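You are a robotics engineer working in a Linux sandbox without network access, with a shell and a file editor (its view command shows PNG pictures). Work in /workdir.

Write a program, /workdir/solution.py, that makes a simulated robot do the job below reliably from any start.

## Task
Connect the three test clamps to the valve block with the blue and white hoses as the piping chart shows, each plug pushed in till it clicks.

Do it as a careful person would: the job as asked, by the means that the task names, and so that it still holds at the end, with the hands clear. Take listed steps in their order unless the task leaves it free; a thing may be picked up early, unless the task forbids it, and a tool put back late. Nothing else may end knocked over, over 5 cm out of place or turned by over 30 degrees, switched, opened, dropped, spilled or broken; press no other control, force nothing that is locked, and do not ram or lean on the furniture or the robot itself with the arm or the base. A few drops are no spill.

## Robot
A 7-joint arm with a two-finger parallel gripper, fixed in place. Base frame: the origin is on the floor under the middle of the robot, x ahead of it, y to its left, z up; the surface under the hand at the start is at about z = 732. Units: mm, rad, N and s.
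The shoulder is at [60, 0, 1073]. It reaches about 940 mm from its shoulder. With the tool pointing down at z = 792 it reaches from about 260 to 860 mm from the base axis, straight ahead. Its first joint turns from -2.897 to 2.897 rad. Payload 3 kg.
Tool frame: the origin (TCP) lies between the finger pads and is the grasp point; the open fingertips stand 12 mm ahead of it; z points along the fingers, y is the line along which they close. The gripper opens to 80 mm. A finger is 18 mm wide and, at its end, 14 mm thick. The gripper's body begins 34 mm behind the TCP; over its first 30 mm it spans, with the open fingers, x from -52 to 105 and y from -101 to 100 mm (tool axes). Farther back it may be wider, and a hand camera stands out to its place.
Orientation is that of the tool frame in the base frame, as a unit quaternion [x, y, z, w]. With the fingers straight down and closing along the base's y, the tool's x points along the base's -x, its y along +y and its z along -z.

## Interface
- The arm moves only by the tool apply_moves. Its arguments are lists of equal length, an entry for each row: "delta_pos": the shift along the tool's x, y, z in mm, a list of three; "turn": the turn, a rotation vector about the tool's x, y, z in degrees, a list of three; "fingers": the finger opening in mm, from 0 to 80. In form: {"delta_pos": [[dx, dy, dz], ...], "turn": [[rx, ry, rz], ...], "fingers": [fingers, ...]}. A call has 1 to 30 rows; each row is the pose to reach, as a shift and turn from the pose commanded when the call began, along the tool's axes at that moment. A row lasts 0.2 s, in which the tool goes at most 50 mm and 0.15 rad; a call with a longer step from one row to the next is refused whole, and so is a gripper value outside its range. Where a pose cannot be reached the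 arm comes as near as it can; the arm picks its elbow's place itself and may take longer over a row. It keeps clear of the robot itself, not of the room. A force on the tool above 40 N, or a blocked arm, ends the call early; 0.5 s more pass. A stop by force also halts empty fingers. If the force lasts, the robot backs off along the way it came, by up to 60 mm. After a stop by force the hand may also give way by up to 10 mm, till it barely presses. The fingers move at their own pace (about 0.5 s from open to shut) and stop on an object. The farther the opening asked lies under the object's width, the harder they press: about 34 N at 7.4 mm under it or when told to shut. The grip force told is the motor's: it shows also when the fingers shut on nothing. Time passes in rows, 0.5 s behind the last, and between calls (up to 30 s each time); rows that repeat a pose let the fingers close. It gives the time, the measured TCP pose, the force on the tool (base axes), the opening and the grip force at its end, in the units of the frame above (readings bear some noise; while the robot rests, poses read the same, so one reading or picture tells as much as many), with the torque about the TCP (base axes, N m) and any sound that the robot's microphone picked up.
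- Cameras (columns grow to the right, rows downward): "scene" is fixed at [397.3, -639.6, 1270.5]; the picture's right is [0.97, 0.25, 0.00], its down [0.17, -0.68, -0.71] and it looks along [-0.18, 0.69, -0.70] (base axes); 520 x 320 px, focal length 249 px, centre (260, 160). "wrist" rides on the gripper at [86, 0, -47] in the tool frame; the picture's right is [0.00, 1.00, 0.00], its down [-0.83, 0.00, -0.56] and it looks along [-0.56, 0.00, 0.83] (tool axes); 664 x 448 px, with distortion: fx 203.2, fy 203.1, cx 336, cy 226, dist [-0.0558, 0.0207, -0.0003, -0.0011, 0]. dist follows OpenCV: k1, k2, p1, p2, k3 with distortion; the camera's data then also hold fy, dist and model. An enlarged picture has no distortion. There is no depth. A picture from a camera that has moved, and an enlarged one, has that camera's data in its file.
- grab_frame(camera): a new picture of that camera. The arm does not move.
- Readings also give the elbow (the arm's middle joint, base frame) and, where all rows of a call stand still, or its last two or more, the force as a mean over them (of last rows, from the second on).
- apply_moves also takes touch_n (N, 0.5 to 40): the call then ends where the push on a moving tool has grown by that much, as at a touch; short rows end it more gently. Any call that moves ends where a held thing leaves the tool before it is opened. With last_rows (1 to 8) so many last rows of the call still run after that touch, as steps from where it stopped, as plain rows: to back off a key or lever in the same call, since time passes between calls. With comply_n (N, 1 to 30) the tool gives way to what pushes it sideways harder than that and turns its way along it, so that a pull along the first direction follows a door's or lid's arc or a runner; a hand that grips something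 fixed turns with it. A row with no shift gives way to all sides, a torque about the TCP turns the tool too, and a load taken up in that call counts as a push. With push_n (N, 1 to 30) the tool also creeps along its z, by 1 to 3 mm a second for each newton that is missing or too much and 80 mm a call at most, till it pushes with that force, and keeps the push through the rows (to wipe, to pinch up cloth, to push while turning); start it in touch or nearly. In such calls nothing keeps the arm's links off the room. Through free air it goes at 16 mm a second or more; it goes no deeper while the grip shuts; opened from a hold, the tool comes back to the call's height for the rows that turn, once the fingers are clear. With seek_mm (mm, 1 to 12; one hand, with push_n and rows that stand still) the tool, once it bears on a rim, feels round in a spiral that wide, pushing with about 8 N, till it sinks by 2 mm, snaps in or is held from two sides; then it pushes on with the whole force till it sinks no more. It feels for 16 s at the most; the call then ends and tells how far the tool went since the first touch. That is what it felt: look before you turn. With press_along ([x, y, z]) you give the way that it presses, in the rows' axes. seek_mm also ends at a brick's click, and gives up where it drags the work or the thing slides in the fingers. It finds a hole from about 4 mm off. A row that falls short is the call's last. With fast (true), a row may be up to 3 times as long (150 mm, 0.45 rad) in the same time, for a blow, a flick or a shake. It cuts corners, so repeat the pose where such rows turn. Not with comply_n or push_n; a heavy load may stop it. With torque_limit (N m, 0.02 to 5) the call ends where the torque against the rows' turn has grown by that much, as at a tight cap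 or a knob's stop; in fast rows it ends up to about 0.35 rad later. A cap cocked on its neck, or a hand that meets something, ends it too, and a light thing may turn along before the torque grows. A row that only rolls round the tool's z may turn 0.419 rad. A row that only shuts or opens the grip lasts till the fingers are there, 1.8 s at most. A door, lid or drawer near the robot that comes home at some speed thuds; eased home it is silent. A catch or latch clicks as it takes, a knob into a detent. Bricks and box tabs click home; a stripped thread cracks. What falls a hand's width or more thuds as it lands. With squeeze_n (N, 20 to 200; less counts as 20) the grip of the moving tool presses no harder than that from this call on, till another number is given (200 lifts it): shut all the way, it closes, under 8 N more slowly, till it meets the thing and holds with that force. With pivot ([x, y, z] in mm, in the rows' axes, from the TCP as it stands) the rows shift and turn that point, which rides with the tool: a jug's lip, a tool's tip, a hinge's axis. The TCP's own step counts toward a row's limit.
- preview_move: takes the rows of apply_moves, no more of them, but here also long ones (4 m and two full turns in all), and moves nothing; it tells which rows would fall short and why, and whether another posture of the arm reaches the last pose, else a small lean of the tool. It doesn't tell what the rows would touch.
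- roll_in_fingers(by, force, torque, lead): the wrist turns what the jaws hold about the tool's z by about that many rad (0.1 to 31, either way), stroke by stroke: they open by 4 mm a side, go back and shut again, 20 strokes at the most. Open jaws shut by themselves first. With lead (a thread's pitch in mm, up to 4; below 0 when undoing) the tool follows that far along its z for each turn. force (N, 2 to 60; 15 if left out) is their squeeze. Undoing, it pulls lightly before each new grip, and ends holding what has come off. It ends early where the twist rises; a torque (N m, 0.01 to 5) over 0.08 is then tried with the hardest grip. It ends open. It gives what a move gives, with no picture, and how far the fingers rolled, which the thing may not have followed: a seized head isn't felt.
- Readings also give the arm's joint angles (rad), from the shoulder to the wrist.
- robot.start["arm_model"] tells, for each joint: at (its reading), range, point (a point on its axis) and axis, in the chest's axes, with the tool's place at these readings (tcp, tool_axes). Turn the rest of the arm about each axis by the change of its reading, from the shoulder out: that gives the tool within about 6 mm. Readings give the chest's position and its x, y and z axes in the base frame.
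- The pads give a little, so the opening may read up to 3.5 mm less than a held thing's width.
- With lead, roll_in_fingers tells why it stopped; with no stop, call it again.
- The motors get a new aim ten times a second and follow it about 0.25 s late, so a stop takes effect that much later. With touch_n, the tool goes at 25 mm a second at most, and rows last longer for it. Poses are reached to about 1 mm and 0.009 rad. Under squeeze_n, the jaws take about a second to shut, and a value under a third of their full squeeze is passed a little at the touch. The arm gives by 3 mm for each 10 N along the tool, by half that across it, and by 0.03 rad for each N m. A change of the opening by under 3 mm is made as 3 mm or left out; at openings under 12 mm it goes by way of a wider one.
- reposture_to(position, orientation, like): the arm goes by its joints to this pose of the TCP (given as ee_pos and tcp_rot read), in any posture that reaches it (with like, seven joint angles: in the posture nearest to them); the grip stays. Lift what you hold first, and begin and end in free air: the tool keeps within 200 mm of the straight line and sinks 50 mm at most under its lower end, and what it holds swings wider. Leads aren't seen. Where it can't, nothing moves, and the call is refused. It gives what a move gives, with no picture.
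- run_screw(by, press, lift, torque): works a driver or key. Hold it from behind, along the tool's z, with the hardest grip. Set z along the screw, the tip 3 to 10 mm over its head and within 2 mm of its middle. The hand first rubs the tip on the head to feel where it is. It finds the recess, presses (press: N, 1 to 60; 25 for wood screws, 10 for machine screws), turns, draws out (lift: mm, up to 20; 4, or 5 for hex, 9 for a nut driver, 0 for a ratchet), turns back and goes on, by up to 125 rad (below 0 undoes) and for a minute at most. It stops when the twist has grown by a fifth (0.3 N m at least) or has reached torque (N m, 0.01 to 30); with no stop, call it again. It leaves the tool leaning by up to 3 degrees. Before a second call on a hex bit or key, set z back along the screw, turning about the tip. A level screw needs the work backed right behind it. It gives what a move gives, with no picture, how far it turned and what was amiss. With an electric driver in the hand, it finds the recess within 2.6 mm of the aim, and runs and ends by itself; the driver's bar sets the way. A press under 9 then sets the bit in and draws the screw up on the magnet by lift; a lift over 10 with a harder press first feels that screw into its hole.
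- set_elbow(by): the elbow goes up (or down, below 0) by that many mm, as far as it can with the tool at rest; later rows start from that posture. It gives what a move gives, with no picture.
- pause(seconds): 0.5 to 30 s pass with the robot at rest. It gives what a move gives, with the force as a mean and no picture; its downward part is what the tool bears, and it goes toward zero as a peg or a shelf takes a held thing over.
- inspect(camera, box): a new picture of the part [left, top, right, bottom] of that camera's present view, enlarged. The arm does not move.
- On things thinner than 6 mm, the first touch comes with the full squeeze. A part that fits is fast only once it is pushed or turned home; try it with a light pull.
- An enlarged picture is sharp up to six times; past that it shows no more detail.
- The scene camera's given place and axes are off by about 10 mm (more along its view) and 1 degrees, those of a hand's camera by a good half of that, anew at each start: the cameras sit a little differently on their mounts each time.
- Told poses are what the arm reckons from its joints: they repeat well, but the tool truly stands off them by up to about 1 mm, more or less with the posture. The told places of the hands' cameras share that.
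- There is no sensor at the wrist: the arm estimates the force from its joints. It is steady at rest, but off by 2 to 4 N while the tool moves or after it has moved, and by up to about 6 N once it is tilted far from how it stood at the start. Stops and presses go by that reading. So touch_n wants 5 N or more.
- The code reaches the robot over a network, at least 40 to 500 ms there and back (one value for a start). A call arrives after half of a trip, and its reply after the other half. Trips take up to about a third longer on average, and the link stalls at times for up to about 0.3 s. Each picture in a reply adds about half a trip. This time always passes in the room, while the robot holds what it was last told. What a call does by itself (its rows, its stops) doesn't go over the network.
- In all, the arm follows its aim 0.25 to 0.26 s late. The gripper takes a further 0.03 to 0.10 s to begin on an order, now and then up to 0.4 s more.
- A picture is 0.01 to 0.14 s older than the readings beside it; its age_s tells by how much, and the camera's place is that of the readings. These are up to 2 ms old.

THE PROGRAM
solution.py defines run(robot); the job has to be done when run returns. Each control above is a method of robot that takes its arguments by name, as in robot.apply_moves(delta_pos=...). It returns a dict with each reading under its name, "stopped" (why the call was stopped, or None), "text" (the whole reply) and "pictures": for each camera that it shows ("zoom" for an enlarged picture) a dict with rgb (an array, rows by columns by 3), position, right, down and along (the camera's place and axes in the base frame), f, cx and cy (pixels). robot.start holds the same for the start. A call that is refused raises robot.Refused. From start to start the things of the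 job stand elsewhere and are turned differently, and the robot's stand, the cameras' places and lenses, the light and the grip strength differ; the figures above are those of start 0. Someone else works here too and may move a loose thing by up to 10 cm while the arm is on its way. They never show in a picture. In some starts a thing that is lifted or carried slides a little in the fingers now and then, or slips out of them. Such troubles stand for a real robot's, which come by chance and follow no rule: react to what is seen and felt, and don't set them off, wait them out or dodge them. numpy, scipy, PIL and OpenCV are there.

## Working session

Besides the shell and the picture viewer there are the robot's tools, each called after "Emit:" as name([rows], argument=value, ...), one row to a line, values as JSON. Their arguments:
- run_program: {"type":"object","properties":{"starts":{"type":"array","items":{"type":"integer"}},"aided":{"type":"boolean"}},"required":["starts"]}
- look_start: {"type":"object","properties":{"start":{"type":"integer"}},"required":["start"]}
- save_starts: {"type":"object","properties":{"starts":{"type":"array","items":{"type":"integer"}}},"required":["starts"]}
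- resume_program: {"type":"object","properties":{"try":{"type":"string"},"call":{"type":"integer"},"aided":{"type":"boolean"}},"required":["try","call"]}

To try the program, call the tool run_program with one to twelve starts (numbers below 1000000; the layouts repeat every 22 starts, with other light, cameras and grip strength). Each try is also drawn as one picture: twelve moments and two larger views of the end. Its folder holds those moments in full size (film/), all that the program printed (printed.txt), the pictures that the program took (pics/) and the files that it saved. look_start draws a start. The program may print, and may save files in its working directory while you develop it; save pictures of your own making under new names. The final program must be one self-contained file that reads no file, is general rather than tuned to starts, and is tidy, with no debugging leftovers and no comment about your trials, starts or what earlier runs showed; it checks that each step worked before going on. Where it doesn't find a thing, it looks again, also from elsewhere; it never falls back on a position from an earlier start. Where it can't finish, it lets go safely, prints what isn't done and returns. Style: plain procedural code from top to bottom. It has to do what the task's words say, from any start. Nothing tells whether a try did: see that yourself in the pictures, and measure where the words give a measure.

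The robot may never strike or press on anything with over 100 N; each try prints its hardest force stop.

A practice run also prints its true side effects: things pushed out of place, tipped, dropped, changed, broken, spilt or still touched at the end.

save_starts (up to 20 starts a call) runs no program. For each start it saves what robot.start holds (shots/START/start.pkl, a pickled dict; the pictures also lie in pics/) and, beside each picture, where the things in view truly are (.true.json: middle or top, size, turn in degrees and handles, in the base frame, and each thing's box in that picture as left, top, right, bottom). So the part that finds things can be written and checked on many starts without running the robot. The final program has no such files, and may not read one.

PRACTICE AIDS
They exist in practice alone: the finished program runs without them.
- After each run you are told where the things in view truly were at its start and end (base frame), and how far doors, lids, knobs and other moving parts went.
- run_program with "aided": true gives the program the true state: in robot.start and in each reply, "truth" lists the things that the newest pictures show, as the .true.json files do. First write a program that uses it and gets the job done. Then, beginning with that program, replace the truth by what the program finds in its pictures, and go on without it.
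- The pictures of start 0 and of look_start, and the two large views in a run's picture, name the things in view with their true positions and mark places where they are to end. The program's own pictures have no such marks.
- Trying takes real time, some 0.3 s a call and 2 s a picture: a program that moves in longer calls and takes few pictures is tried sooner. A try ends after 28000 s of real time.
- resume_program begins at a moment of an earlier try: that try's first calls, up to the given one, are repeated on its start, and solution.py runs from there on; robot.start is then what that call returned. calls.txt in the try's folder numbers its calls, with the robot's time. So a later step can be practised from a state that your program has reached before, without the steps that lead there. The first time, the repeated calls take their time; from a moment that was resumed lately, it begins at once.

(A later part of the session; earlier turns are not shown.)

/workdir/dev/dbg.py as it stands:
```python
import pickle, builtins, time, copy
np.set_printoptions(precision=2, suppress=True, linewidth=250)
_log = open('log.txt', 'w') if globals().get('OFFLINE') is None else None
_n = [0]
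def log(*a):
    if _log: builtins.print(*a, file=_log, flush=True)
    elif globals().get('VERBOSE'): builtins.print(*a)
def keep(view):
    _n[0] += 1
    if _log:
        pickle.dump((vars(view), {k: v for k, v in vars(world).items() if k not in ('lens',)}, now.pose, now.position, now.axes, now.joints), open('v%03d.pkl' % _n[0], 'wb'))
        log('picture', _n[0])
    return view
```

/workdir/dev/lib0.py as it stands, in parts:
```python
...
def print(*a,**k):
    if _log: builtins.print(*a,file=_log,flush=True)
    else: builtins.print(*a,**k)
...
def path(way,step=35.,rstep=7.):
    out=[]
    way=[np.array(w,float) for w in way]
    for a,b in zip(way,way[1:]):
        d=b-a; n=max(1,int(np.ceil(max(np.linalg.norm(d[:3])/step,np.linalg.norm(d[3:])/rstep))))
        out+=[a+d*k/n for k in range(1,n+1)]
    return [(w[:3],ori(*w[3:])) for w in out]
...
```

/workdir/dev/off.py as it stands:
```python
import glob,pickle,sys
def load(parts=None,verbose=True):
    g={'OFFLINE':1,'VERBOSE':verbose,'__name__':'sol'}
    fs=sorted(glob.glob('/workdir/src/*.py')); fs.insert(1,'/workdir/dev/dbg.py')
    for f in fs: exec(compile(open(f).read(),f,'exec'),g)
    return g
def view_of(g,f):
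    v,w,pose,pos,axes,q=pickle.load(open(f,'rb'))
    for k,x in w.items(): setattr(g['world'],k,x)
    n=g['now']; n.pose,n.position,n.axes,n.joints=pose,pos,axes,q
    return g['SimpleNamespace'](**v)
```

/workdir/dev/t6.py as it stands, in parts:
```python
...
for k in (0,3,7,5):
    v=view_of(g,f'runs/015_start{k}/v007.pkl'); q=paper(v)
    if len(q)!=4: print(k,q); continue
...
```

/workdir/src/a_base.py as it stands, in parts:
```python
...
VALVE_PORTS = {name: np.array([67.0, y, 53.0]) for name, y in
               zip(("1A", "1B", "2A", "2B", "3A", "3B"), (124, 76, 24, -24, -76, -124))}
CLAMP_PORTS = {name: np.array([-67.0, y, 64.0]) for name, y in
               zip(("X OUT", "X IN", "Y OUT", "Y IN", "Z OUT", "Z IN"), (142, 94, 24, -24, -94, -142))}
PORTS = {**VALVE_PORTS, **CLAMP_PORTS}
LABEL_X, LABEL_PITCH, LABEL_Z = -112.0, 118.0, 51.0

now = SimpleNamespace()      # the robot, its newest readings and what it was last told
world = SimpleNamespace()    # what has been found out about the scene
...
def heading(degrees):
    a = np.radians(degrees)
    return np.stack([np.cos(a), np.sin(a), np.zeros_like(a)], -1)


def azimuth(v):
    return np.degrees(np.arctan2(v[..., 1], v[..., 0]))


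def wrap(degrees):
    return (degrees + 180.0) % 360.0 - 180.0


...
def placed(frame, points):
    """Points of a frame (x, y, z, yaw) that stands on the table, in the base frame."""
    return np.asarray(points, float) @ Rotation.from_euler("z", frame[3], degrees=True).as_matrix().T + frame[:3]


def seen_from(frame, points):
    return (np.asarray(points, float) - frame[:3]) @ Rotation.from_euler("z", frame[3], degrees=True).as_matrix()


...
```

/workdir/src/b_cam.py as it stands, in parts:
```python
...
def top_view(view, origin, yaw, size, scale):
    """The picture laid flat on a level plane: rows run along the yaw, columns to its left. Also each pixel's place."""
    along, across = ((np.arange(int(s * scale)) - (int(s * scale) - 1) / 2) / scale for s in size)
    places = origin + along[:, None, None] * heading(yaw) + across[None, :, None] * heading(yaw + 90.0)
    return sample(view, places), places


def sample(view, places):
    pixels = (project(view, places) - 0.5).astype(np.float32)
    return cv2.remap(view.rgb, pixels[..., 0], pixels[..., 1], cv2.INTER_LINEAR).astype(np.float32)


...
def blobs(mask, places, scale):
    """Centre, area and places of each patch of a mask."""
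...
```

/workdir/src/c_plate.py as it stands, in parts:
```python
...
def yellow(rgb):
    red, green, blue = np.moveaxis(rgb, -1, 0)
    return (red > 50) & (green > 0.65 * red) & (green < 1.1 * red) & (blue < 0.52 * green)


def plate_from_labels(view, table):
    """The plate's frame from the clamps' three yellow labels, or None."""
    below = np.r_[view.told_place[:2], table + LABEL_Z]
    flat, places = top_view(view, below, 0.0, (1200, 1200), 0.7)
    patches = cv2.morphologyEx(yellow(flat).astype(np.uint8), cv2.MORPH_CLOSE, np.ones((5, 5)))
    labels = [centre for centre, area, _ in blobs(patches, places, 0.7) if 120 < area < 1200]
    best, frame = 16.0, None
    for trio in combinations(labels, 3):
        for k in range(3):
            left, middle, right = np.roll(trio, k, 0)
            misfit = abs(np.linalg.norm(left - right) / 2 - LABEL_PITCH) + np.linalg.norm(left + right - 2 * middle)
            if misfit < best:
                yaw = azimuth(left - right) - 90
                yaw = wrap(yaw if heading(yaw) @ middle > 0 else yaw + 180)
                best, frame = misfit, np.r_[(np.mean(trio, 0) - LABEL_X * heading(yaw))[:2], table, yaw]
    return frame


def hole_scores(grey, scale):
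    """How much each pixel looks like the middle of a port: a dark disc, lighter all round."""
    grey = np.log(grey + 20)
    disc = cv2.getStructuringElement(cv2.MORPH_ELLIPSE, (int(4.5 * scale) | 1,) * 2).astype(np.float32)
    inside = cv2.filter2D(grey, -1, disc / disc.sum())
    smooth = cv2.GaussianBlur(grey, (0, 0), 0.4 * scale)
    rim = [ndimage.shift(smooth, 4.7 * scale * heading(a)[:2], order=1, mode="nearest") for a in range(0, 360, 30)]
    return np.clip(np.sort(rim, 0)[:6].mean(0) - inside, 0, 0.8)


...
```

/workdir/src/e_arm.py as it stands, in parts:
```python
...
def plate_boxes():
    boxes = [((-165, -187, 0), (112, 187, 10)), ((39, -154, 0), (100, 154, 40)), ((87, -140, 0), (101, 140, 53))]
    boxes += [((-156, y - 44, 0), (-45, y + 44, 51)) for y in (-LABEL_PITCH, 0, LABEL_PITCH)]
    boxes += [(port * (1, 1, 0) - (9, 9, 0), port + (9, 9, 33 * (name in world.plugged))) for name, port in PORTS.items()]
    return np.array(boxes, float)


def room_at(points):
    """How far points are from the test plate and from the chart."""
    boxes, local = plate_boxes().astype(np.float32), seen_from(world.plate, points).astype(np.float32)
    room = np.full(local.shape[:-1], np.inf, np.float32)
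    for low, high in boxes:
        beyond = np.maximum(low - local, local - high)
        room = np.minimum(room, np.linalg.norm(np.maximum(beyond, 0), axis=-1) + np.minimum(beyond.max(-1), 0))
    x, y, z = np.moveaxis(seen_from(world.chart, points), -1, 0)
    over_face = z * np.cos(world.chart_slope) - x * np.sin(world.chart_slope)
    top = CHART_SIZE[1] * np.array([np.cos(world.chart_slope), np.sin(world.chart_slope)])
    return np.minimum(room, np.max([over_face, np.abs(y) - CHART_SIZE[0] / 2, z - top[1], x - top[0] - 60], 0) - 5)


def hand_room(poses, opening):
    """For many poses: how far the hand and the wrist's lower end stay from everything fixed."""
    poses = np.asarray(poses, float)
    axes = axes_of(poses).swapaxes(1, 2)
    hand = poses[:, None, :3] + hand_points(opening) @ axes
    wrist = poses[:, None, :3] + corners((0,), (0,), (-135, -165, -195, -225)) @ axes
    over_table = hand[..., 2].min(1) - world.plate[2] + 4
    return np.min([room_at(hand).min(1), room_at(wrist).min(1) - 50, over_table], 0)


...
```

View /workdir/v/a.png

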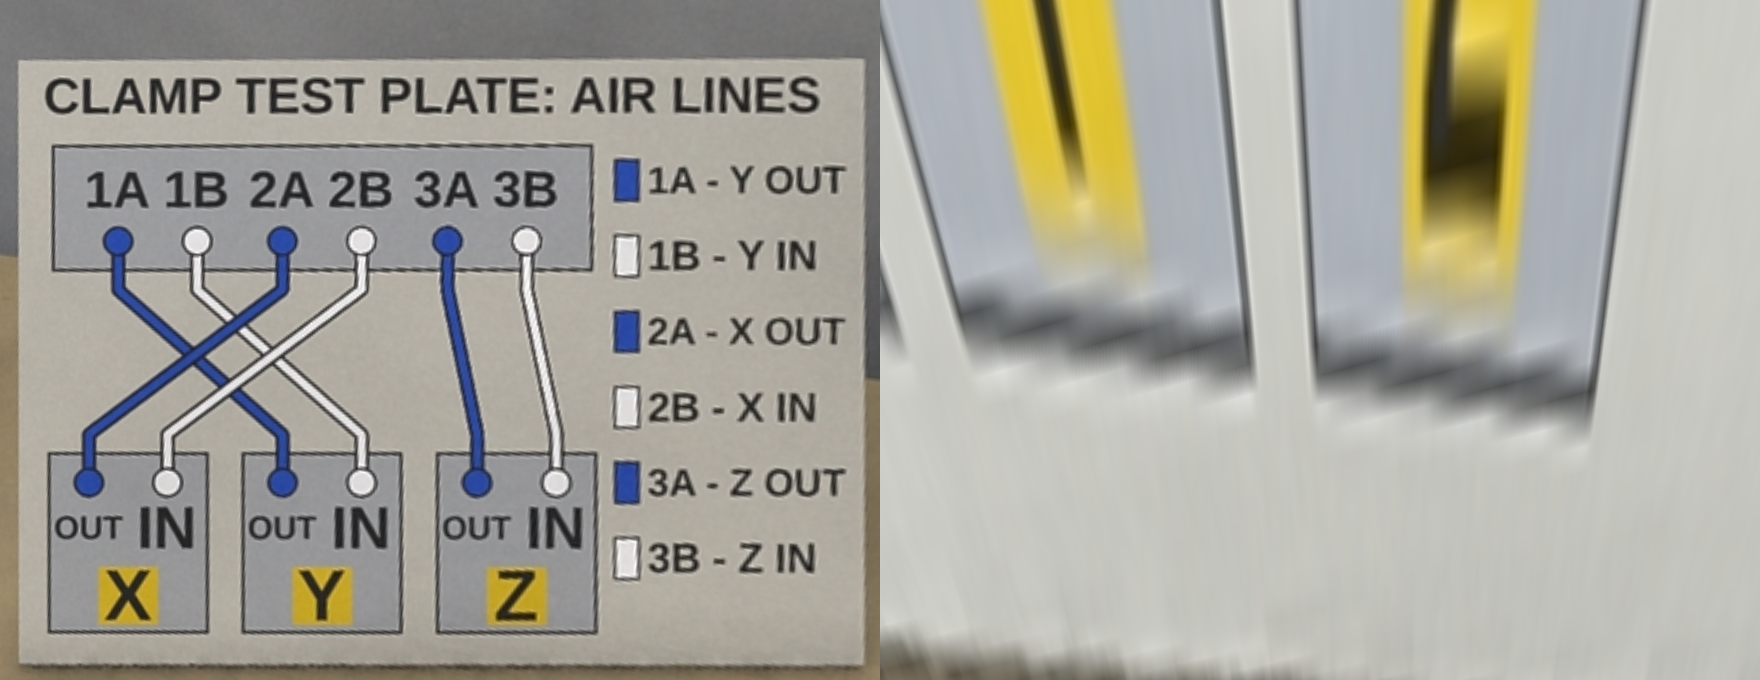

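```bash
cd /workdir; python3 - <<'EOF'
import re
s=open('src/c_plate.py').read()
a=s.index('def plate_from_labels'); b=s.index('def hole_scores')
s=s[:a]+'''def frame_from_labels(view, table, middle, pitch):
    """The frame of a thing that faces the robot with three yellow labels in a row, or None.

    middle is the place of the middle label in that frame, and pitch the step from one label to the next."""
    flat, places = top_view(view, np.r_[view.told_place[:2], table + middle[2]], 0.0, (1400, 1400), 0.7)
    patches = cv2.morphologyEx(yellow(flat).astype(np.uint8), cv2.MORPH_CLOSE, np.ones((7, 7)))
    labels = [centre for centre, area, _ in blobs(patches, places, 0.7) if 120 < area < 2500]
    best, frame = 14.0, None
    for trio in combinations(labels, 3):
        for k in range(3):
            left, centre, right = np.roll(trio, k, 0)
            misfit = abs(np.linalg.norm(left - right) / 2 - pitch) + np.linalg.norm(left + right - 2 * centre)
            if misfit < best:
                yaw = azimuth(left - right) - 90
                yaw = wrap(yaw if heading(yaw) @ centre > 0 else yaw + 180)
                best, frame = misfit, np.r_[placed(np.r_[np.mean(trio, 0), yaw], -np.array(middle)), yaw]
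    return frame


'''+s[b:]
open('src/c_plate.py','w').write(s)
s=open('src/a_base.py').read()
s=s.replace('''LABEL_X, LABEL_PITCH, LABEL_Z = -112.0, 118.0, 51.0
''','''CLAMP_LABEL, CLAMP_PITCH = (-110.0, 0.0, 51.0), 118.0

# The chart is an A3 sheet that leans back. Places on it are (up the sheet, to the left of its middle).
CHART_SIZE, CHART_SLOPE = (300.0, 420.0), np.radians(60)
CHART_LABEL, CHART_PITCH = (32.3, 59.4), 97.2
CHART_VALVE_Y, CHART_CLAMP_Y = (162, 122.5, 79.6, 40, -3.2, -42.7), (176.3, 137, 79.4, 40, -18, -57.3)
CHART_LINE = (209.6, 185.0, 113.0, 89.0)    # a line's dot at the valve, its two bends and its dot at the clamp

# A plug, measured back from its tip: the brass nose, the hexagon, the round barrel and the collar end here.
NOSE, HEXAGON, BARREL, COLLAR = 13.0, 25.0, 40.0, 45.0
PLUG_RADIUS, HOSE_LENGTH = 8.0, 345.0
''')
open('src/a_base.py','w').write(s)
s=open('src/e_arm.py').read()
s=s.replace('(-LABEL_PITCH, 0, LABEL_PITCH)','(-CLAMP_PITCH, 0, CLAMP_PITCH)')
a=s.index('    over_face ='); b=s.index('def hand_room')
s=s[:a]+'''    over_face, top = z * np.cos(CHART_SLOPE) - x * np.sin(CHART_SLOPE), on_chart(CHART_SIZE[0], 0.0)
    return np.minimum(room, np.max([over_face, np.abs(y) - CHART_SIZE[1] / 2, z - top[2], x - top[0] - 60], 0) - 5)


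'''+s[b:]
open('src/e_arm.py','w').write(s)
EOF
cat > src/d_chart.py <<'EOF'


# ---------------------------------------------------------------- the chart

def on_chart(up, left):
    up, left = np.broadcast_arrays(up, left)
    return np.stack([up * np.cos(CHART_SLOPE), left, 3 + up * np.sin(CHART_SLOPE)], -1)


def lines_on_chart(view):
    """(valve port, clamp port, colour) of each line that the chart's drawing shows, or None if it is unclear."""
    up, left = np.mgrid[0:CHART_SIZE[0], -CHART_SIZE[1] / 2:CHART_SIZE[1] / 2]
    sheet = sample(view, placed(world.chart, on_chart(up, left)))
    paper = np.median(sheet[120:180, 130:390], axis=(0, 1))
    inks = {"blue": sheet[..., 2] / paper[2] > 1.8 * sheet[..., 0] / paper[0], "white": sheet[..., 2] > 1.08 * paper[2]}
    along = np.linspace(CHART_LINE[-1], CHART_LINE[0], 60)
    lines = [[np.interp(along, CHART_LINE[::-1], (low, low, high, high)) for low in CHART_CLAMP_Y] for high in CHART_VALVE_Y]
    columns = np.round(np.array(lines) + CHART_SIZE[1] / 2).astype(int)
    inked = np.array([ndimage.binary_dilation(ink, iterations=3)[along.astype(int), columns].mean(-1) for ink in inks.values()])
    pairs = list(zip(*linear_sum_assignment(-inked.max(0))))
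    log("chart", [round(inked[:, i, j].max(), 2) for i, j in pairs], np.sort(inked.max(0).ravel())[-7].round(2))  #DBG
    if min(inked[:, i, j].max() for i, j in pairs) < 0.75:
        return None
    return [(list(VALVE_PORTS)[i], list(CLAMP_PORTS)[j], list(inks)[inked[:, i, j].argmax()]) for i, j in pairs]
EOF
cat > src/d_hose.py <<'EOF'


# ---------------------------------------------------------------- hoses and plugs

def ramp(x, low, high):
    return np.clip((x - low) / (high - low), 0, 1)


def colour_maps(view, origin, size, scale):
    """A flat map at the height of a lying plug's axis: how brassy, blue, white and unlike the table each spot is."""
    flat, places = top_view(view, origin, 0.0, size, scale)
    shown = ndimage.binary_erosion(flat.sum(-1) > 0, iterations=2)
    warmth = np.log((flat[..., 0] + 6) / (flat[..., 2] + 6)) - world.table_warmth
    light = np.log(flat.mean(-1) + 6)
    wood = (shown & (np.abs(warmth) < 0.09)).astype(np.float32)
    around = [cv2.blur(m, (int(50 * scale),) * 2) for m in (light * wood, wood)]
    lighter = light - (around[0] + 1e-3 * np.median(light[shown])) / (around[1] + 1e-3)
    x, y, _ = np.moveaxis(seen_from(world.plate, places), -1, 0)
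    off_plate = (np.abs(x + 26) > 140) | (np.abs(y) > 187)
    white = ramp(-warmth, 0.08, 0.2) * ramp(-warmth, 0.8, 0.55) * ramp(lighter, -0.1, 0.12) * (0.4 + 0.6 * off_plate)
    layers = dict(brass=ramp(warmth, 0.15, 0.55), blue=ramp(-warmth, 0.6, 1.2), white=white,
                  thing=ramp(np.abs(warmth), 0.07, 0.22))
    return SimpleNamespace(origin=places[0, 0], scale=scale, places=places, shown=shown, flat=flat,
                           **{name: (layer * shown).astype(np.float32) for name, layer in layers.items()})


def value_at(maps, layer, points):
    cells = (np.asarray(points)[..., :2] - maps.origin[:2]) * maps.scale
    return ndimage.map_coordinates(getattr(maps, layer), np.moveaxis(cells, -1, 0), order=1)


def plug_scores(maps, tips, yaws):
    """How well a plug with its tip at each place, pointing each way, explains a map; also its colour's lead."""
    def mean(layer, back, side):
        back, side = (v.ravel()[:, None] for v in np.meshgrid(back, side))
        spots = tips[:, None] - back * heading(yaws)[:, None] + side * heading(yaws + 90)[:, None]
        return value_at(maps, layer, spots).mean(1)

    nose, body = np.linspace(1, NOSE - 2, 6), np.linspace(NOSE + 2, BARREL - 1, 8)
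    score = mean("brass", nose, (-2.2, 0, 2.2)) - 0.5 * mean("brass", nose, (-4.6, 4.6))
    score += 0.4 * (mean("brass", (0.8,), (-1.5, 0, 1.5)) - mean("brass", (-0.8, -2), (-1.5, 0, 1.5)))
    score += mean("thing", body, (-5, -2, 2, 5)) - mean("brass", body, (-3, 0, 3)) - 0.6 * mean("thing", body, (-10.5, 10.5))
    blue, white = ((mean(c, (BARREL + 1.5, BARREL + 3.5), (-4, 0, 4)) + mean(c, COLLAR + np.array([2, 5, 8]), (-1, 1))) / 2
                   for c in ("blue", "white"))
    return score + np.maximum(blue, white), blue - 0.6 * white


def fit_plug(maps, tip, yaw, stages):
    """Shifts and turns a plug on ever finer grids till it fits a map best."""
    for reach, swing in stages:
        x, y, a = (v.ravel() for v in np.meshgrid(*[np.linspace(-1, 1, 7)] * 3))
        tips, yaws = tip + reach * np.c_[x, y, 0 * x], yaw + swing * a
        scores, leads = plug_scores(maps, tips, yaws)
        best = scores.argmax()
        tip, yaw = tips[best], yaws[best]
    return SimpleNamespace(tip=tip, yaw=wrap(yaw), score=scores[best], colour="blue" if leads[best] > 0.1 else "white")


def plugs_in(maps):
    found, yaws = [], np.arange(0, 360, 6.0)
    for centre, area, points in blobs(maps.brass > 0.45, maps.places, maps.scale):
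        if 12 < area < 450:
            for spot in points[::max(1, len(points) // 6)] if area > 130 else [centre]:
                tips = spot + (NOSE / 2 - 0.5) * heading(yaws)
                best = plug_scores(maps, tips, yaws)[0].argmax()
                found.append(fit_plug(maps, tips[best], yaws[best], ((3, 9), (1, 3))))
    plugs = []
    for plug in sorted(found, key=lambda p: -p.score):
        if plug.score > 1.45 and all(np.linalg.norm(plug.tip - other.tip) > 11 for other in plugs):
            plugs.append(plug)
    return plugs


def back_from_tip(plug, distance):
    return plug.tip - np.multiply.outer(distance, heading(plug.yaw))


def trace_hose(maps, plug, plugs):
    """Follows a hose from a plug by a beam search: its middle line, and the plug at its other end or None."""
    others = [other for other in plugs if other is not plug and other.colour == plug.colour]
    lines, yaws, scores = back_from_tip(plug, COLLAR)[None, None], np.array([plug.yaw + 180]), np.zeros(1)
    turns, step = np.array([0, -5, 5, -11, 11, -18, 18, -27, 27.0]), 5.0
    best = -np.inf, lines[0], None
    for count in range(1, int(HOSE_LENGTH / step) + 8):
        parents = np.repeat(np.arange(len(lines)), len(turns))
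        turned = np.tile(turns, len(lines))
        yaws = yaws[parents] + turned
        spots, aside = lines[parents, -1] + step * heading(yaws), 5.5 * heading(yaws + 90)
        sides = value_at(maps, plug.colour, spots + aside) + value_at(maps, plug.colour, spots - aside)
        gain = value_at(maps, plug.colour, spots) - 0.25 * sides - 0.25 - (turned / 32) ** 2
        again = np.linalg.norm(lines[parents, :-6] - spots[:, None], axis=2).min(1, initial=99) < 3
        scores = scores[parents] + gain - again
        order = np.argsort(-scores)
        cells = np.round(np.c_[spots[:, :2] / 2.5, yaws / 12][order])
        kept = order[np.sort(np.unique(cells, axis=0, return_index=True)[1])[:120]]
        lines, yaws, scores = np.concatenate([lines[parents[kept]], spots[kept, None]], 1), yaws[kept], scores[kept]
        if scores[0] > best[0]:
            best = scores[0], lines[0], None
        for other in others if count * step > HOSE_LENGTH - 70 else []:
            arrived = (np.linalg.norm(lines[:, -1] - back_from_tip(other, COLLAR), axis=1) < 5) & (np.abs(wrap(yaws - other.yaw)) < 40)
            if arrived.any() and scores[arrived].max() + 8 > best[0]:
                best = scores[arrived].max() + 8, lines[arrived][0], other
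    return best[1:]
EOF
cat > dev/t7.py <<'EOF'
import sys; sys.path.insert(0,'dev')
from off import *
g=load(); globals().update(g)
ims=[]
def draw(m,plugs):
    im=np.ascontiguousarray(m.flat.astype(np.uint8)[...,::-1])
    px=lambda P: np.round((P[...,:2]-m.origin[:2])*m.scale)[...,::-1].astype(np.int32)
    for p in plugs:
        cv2.polylines(im,[px(p.line)],False,(0,0,255) if p.mate is None else (0,200,0),1)
        cv2.line(im,px(p.tip),px(back_from_tip(p,45.)),(255,255,0) if p.colour=='blue' else (255,0,255),1)
        cv2.putText(im,'%.1f'%p.score,px(p.tip)+[-8,12],0,.35,(0,0,0),1)
    return im
for k in range(12):
    v=view_of(g,f'runs/015_start{k}/v007.pkl')
    world.chart=frame_from_labels(v,world.plate[2],on_chart(*CHART_LABEL),CHART_PITCH)
    L=lines_on_chart(v); print(k,seen_from(world.plate,world.chart[:3]),round(world.chart[3]-world.plate[3],1),L if k==0 else L==L0); L0=L
    for n,side in ((8,1),(9,-1)):
        v=view_of(g,f'runs/015_start{k}/v00{n}.pkl')
        w=np.log((v.rgb[...,0]+6.)/(v.rgb[...,2]+6.)); world.table_warmth=np.median(w[(w>.25)&(w<.9)])
        t=time.time()
        m=colour_maps(v,placed(world.plate,(30,side*350,8)),(640,640),1.0); P=plugs_in(m); t1=time.time()-t
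        for p in P: p.line,p.mate=trace_hose(m,p,P)
        T=[x for x in pickle.load(open(f'runs/015_start{k}/truth{side}.pkl','rb')) if 'plug' in x['name']]
        e=[]
        for p in P:
            c=back_from_tip(p,22.5); x=min(T,key=lambda x:np.linalg.norm(x['centre']-c)); e.append('%.1f%s/%d'%(np.linalg.norm(x['centre']-c),'' if x['name'][0]==p.colour[0] else 'WRONG',len(p.line)*5))
        print('  ',side,'w%.2f'%world.table_warmth,len(P),'t %.1f %.1f'%(t1,time.time()-t),e)
        if k in(0,2,7,8,10,11): ims.append(draw(m,P)[80:560,60:580])
cv2.imwrite('v/a.png',np.vstack([np.hstack(ims[i:i+4]) for i in range(0,12,4)]))
EOF
python3 dev/t7.py
```

```text
chart [np.float64(0.98), np.float64(0.98), np.float64(1.0), np.float64(1.0), np.float64(1.0), np.float64(1.0)] 0.55
0 [232.51  72.53   0.  ] 14.8 [('1A', 'Y OUT', 'blue'), ('1B', 'Y IN', 'white'), ('2A', 'X OUT', 'blue'), ('2B', 'X IN', 'white'), ('3A', 'Z OUT', 'blue'), ('3B', 'Z IN', 'white')]
   1 w0.34 6 t 0.1 1.1 ['0.9/370', '1.1/370', '1.8/370', '1.2/365', '0.7/365', '258.4WRONG/290']
   -1 w0.35 5 t 0.1 0.9 ['167.4/375', '0.7/370', '132.8/375', '1.5/370', '1.9/370']
chart [np.float64(0.98), np.float64(0.98), np.float64(1.0), np.float64(1.0), np.float64(1.0), np.float64(1.0)] 0.58
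1 [183.25 -33.39  -0.  ] 2.6 True
   1 w0.34 6 t 0.1 1.1 ['0.9/370', '1.5/370', '1.5/370', '1.0/365', '1.1/375', '0.5/370']
   -1 w0.36 6 t 0.1 1.2 ['1.1/375', '1.9/370', '116.8WRONG/375', '76.3WRONG/375', '0.5/370', '1.1/370']
chart [np.float64(0.98), np.float64(0.98), np.float64(1.0), np.float64(1.0), np.float64(1.0), np.float64(1.0)] 0.53
2 [ 199.01 -117.15    0.  ] 7.5 True
   1 w0.36 5 t 0.1 1.0 ['1.2/370', '1.1/370', '0.8/370', '4.1/385', '1.1/370']
   -1 w0.36 6 t 0.1 1.0 ['1.1/370', '1.1/370', '92.7WRONG/375', '94.6WRONG/375', '0.8/370', '3.9WRONG/310']
chart [np.float64(0.98), np.float64(0.98), np.float64(1.0), np.float64(1.0), np.float64(1.0), np.float64(1.0)] 0.6
3 [ 193.53 -128.53    0.  ] 10.5 True
   1 w0.31 6 t 0.1 1.0 ['2.9/370', '2.0/365', '2.2/370', '2.8/365', '2.1/365', '2.5/370']
   -1 w0.33 7 t 0.1 1.3 ['1.6/370', '1.9/370', '2.3/365', '93.2WRONG/370', '2.2/370', '124.6WRONG/365', '189.7/385']
chart [np.float64(0.98), np.float64(0.97), np.float64(1.0), np.float64(1.0), np.float64(1.0), np.float64(1.0)] 0.53
4 [214.42 -22.4   -0.  ] -8.0 True
   1 w0.35 9 t 0.2 1.8 ['1.7/370', '1.2/375', '1.8/375', '1.7/370', '1.8/360', '2.3/360', '182.7WRONG/60', '204.2WRONG/385', '172.3WRONG/70']
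   -1 w0.37 6 t 0.2 1.1 ['129.9WRONG/370', '88.4WRONG/375', '2.1/370', '1.5/370', '1.5/370', '2.2/370']
chart [np.float64(0.98), np.float64(0.97), np.float64(1.0), np.float64(1.0), np.float64(1.0), np.float64(1.0)] 0.53
5 [240.37  11.65  -0.  ] -3.7 True
   1 w0.27 7 t 0.1 1.3 ['1.5/375', '1.4/375', '1.3/370', '1.4/370', '1.6/370', '1.4/370', '82.4WRONG/130']
   -1 w0.28 6 t 0.1 1.1 ['1.1/375', '124.9WRONG/370', '1.5/375', '1.3/370', '2.0/370', '89.0WRONG/370']
chart [np.float64(0.98), np.float64(0.98), np.float64(1.0), np.float64(1.0), np.float64(1.0), np.float64(1.0)] 0.73
6 [ 235.19 -124.46   -0.  ] 14.9 True
   1 w0.32 7 t 0.1 1.3 ['1.5/375', '1.5/375', '2.0/375', '1.8/370', '1.4/375', '1.7/370', '212.1/15']
   -1 w0.33 6 t 0.1 1.1 ['2.1/370', '107.8WRONG/370', '1.9/375', '1.4/375', '1.8/370', '74.1WRONG/370']
chart [np.float64(0.98), np.float64(0.98), np.float64(1.0), np.float64(1.0), np.float64(1.0), np.float64(1.0)] 0.72
7 [230.92  36.4   -0.  ] 0.9 True
   1 w0.31 8 t 0.2 1.6 ['0.9/370', '0.7/370', '1.9/365', '0.9/375', '1.0/375', '2.1/365', '75.2WRONG/55', '104.4WRONG/15']
   -1 w0.32 6 t 0.2 1.3 ['0.7/370', '96.3WRONG/375', '118.6WRONG/370', '0.7/370', '0.8/370', '1.8/370']
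chart [np.float64(0.98), np.float64(0.98), np.float64(1.0), np.float64(1.0), np.float64(1.0), np.float64(1.0)] 0.63
8 [200.92 108.71   0.  ] 9.6 True
   1 w0.32 6 t 0.1 1.1 ['0.9/375', '1.4/375', '1.0/370', '1.1/370', '1.0/370', '1.2/370']
   -1 w0.34 6 t 0.1 1.1 ['122.0WRONG/370', '1.0/375', '1.7/370', '1.1/375', '1.0/370', '82.2WRONG/375']
chart [np.float64(0.98), np.float64(0.98), np.float64(1.0), np.float64(1.0), np.float64(1.0), np.float64(1.0)] 0.52
9 [238.41  40.64   0.  ] -13.6 True
   1 w0.32 6 t 0.1 1.1 ['0.9/370', '1.4/370', '0.8/365', '0.9/370', '1.0/370', '0.8/370']
   -1 w0.34 6 t 0.1 1.1 ['162.0WRONG/375', '1.5/370', '1.5/370', '134.1WRONG/370', '1.5/365', '1.6/365']
chart [np.float64(0.98), np.float64(0.98), np.float64(1.0), np.float64(1.0), np.float64(1.0), np.float64(1.0)] 0.52
10 [241.88 -34.99   0.  ] -5.3 True
   1 w0.36 5 t 0.1 0.9 ['2.2/370', '1.7/370', '2.2/370', '1.9/365', '1.9/365']
   -1 w0.38 6 t 0.1 1.1 ['94.9WRONG/370', '134.6WRONG/370', '1.7/315', '1.5/385', '1.5/370', '1.7/370']
chart [np.float64(0.98), np.float64(0.97), np.float64(1.0), np.float64(1.0), np.float64(1.0), np.float64(1.0)] 0.55
11 [238.45  17.88  -0.  ] 10.5 True
   1 w0.35 6 t 0.1 1.1 ['1.1/370', '0.6/375', '2.1/360', '0.9/370', '1.1/370', '1.7/360']
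   -1 w0.37 6 t 0.1 1.1 ['1.4/370', '217.1/370', '1.6/370', '1.5/375', '177.9/370', '1.7/370']
```

View /workdir/v/a.png

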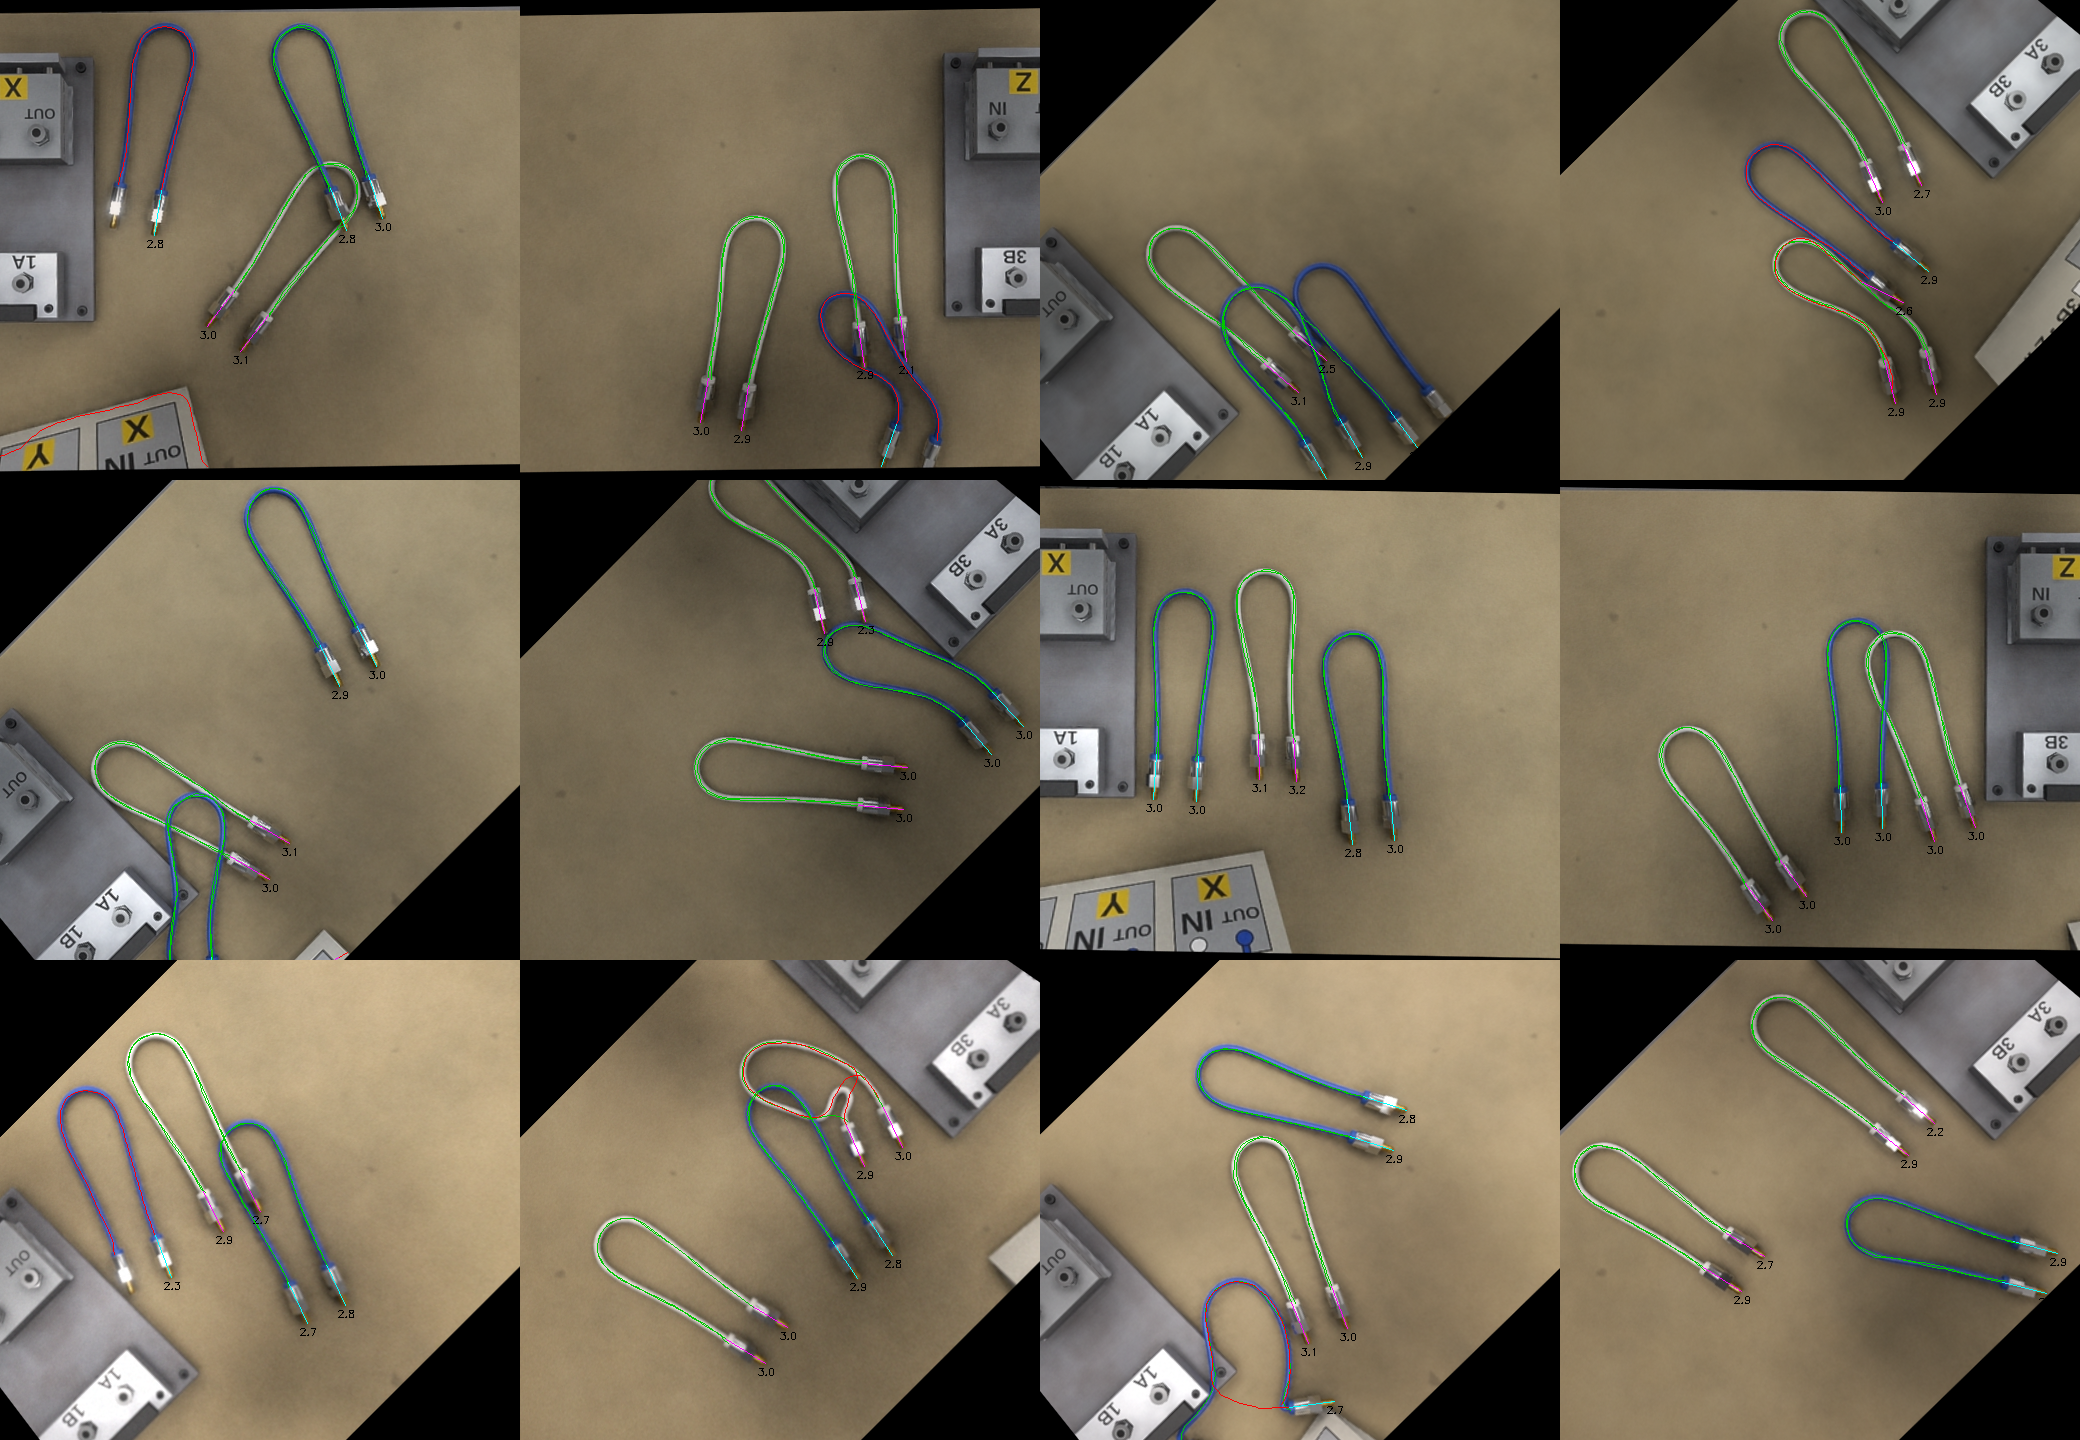

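```bash
cd /workdir; cat > dev/t8.py <<'EOF'
import sys; sys.path.insert(0,'dev')
from off import *
g=load(); globals().update(g)
rows=[]
for k,n,c in ((0,8,(549,207)),(10,8,(168,596)),(10,8,(153,635)),(2,9,(605,267)),(11,9,(567,200)),(0,9,(688,-227))):
    v=view_of(g,f'runs/015_start{k}/v00{n}.pkl')
    w=np.log((v.rgb[...,0]+6.)/(v.rgb[...,2]+6.)); world.table_warmth=np.median(w[(w>.25)&(w<.9)])
    m=colour_maps(v,np.r_[c,728.5],(70,70),4.0)
    rows.append(np.vstack([m.flat]+[np.dstack([m.brass,m.white,m.blue])*255]+[np.dstack([m.thing]*3)*255]))
cv2.imwrite('v/a.png',np.hstack(rows)[...,::-1].astype(np.uint8))
EOF
python3 dev/t8.py
```

```text
(no output)
```

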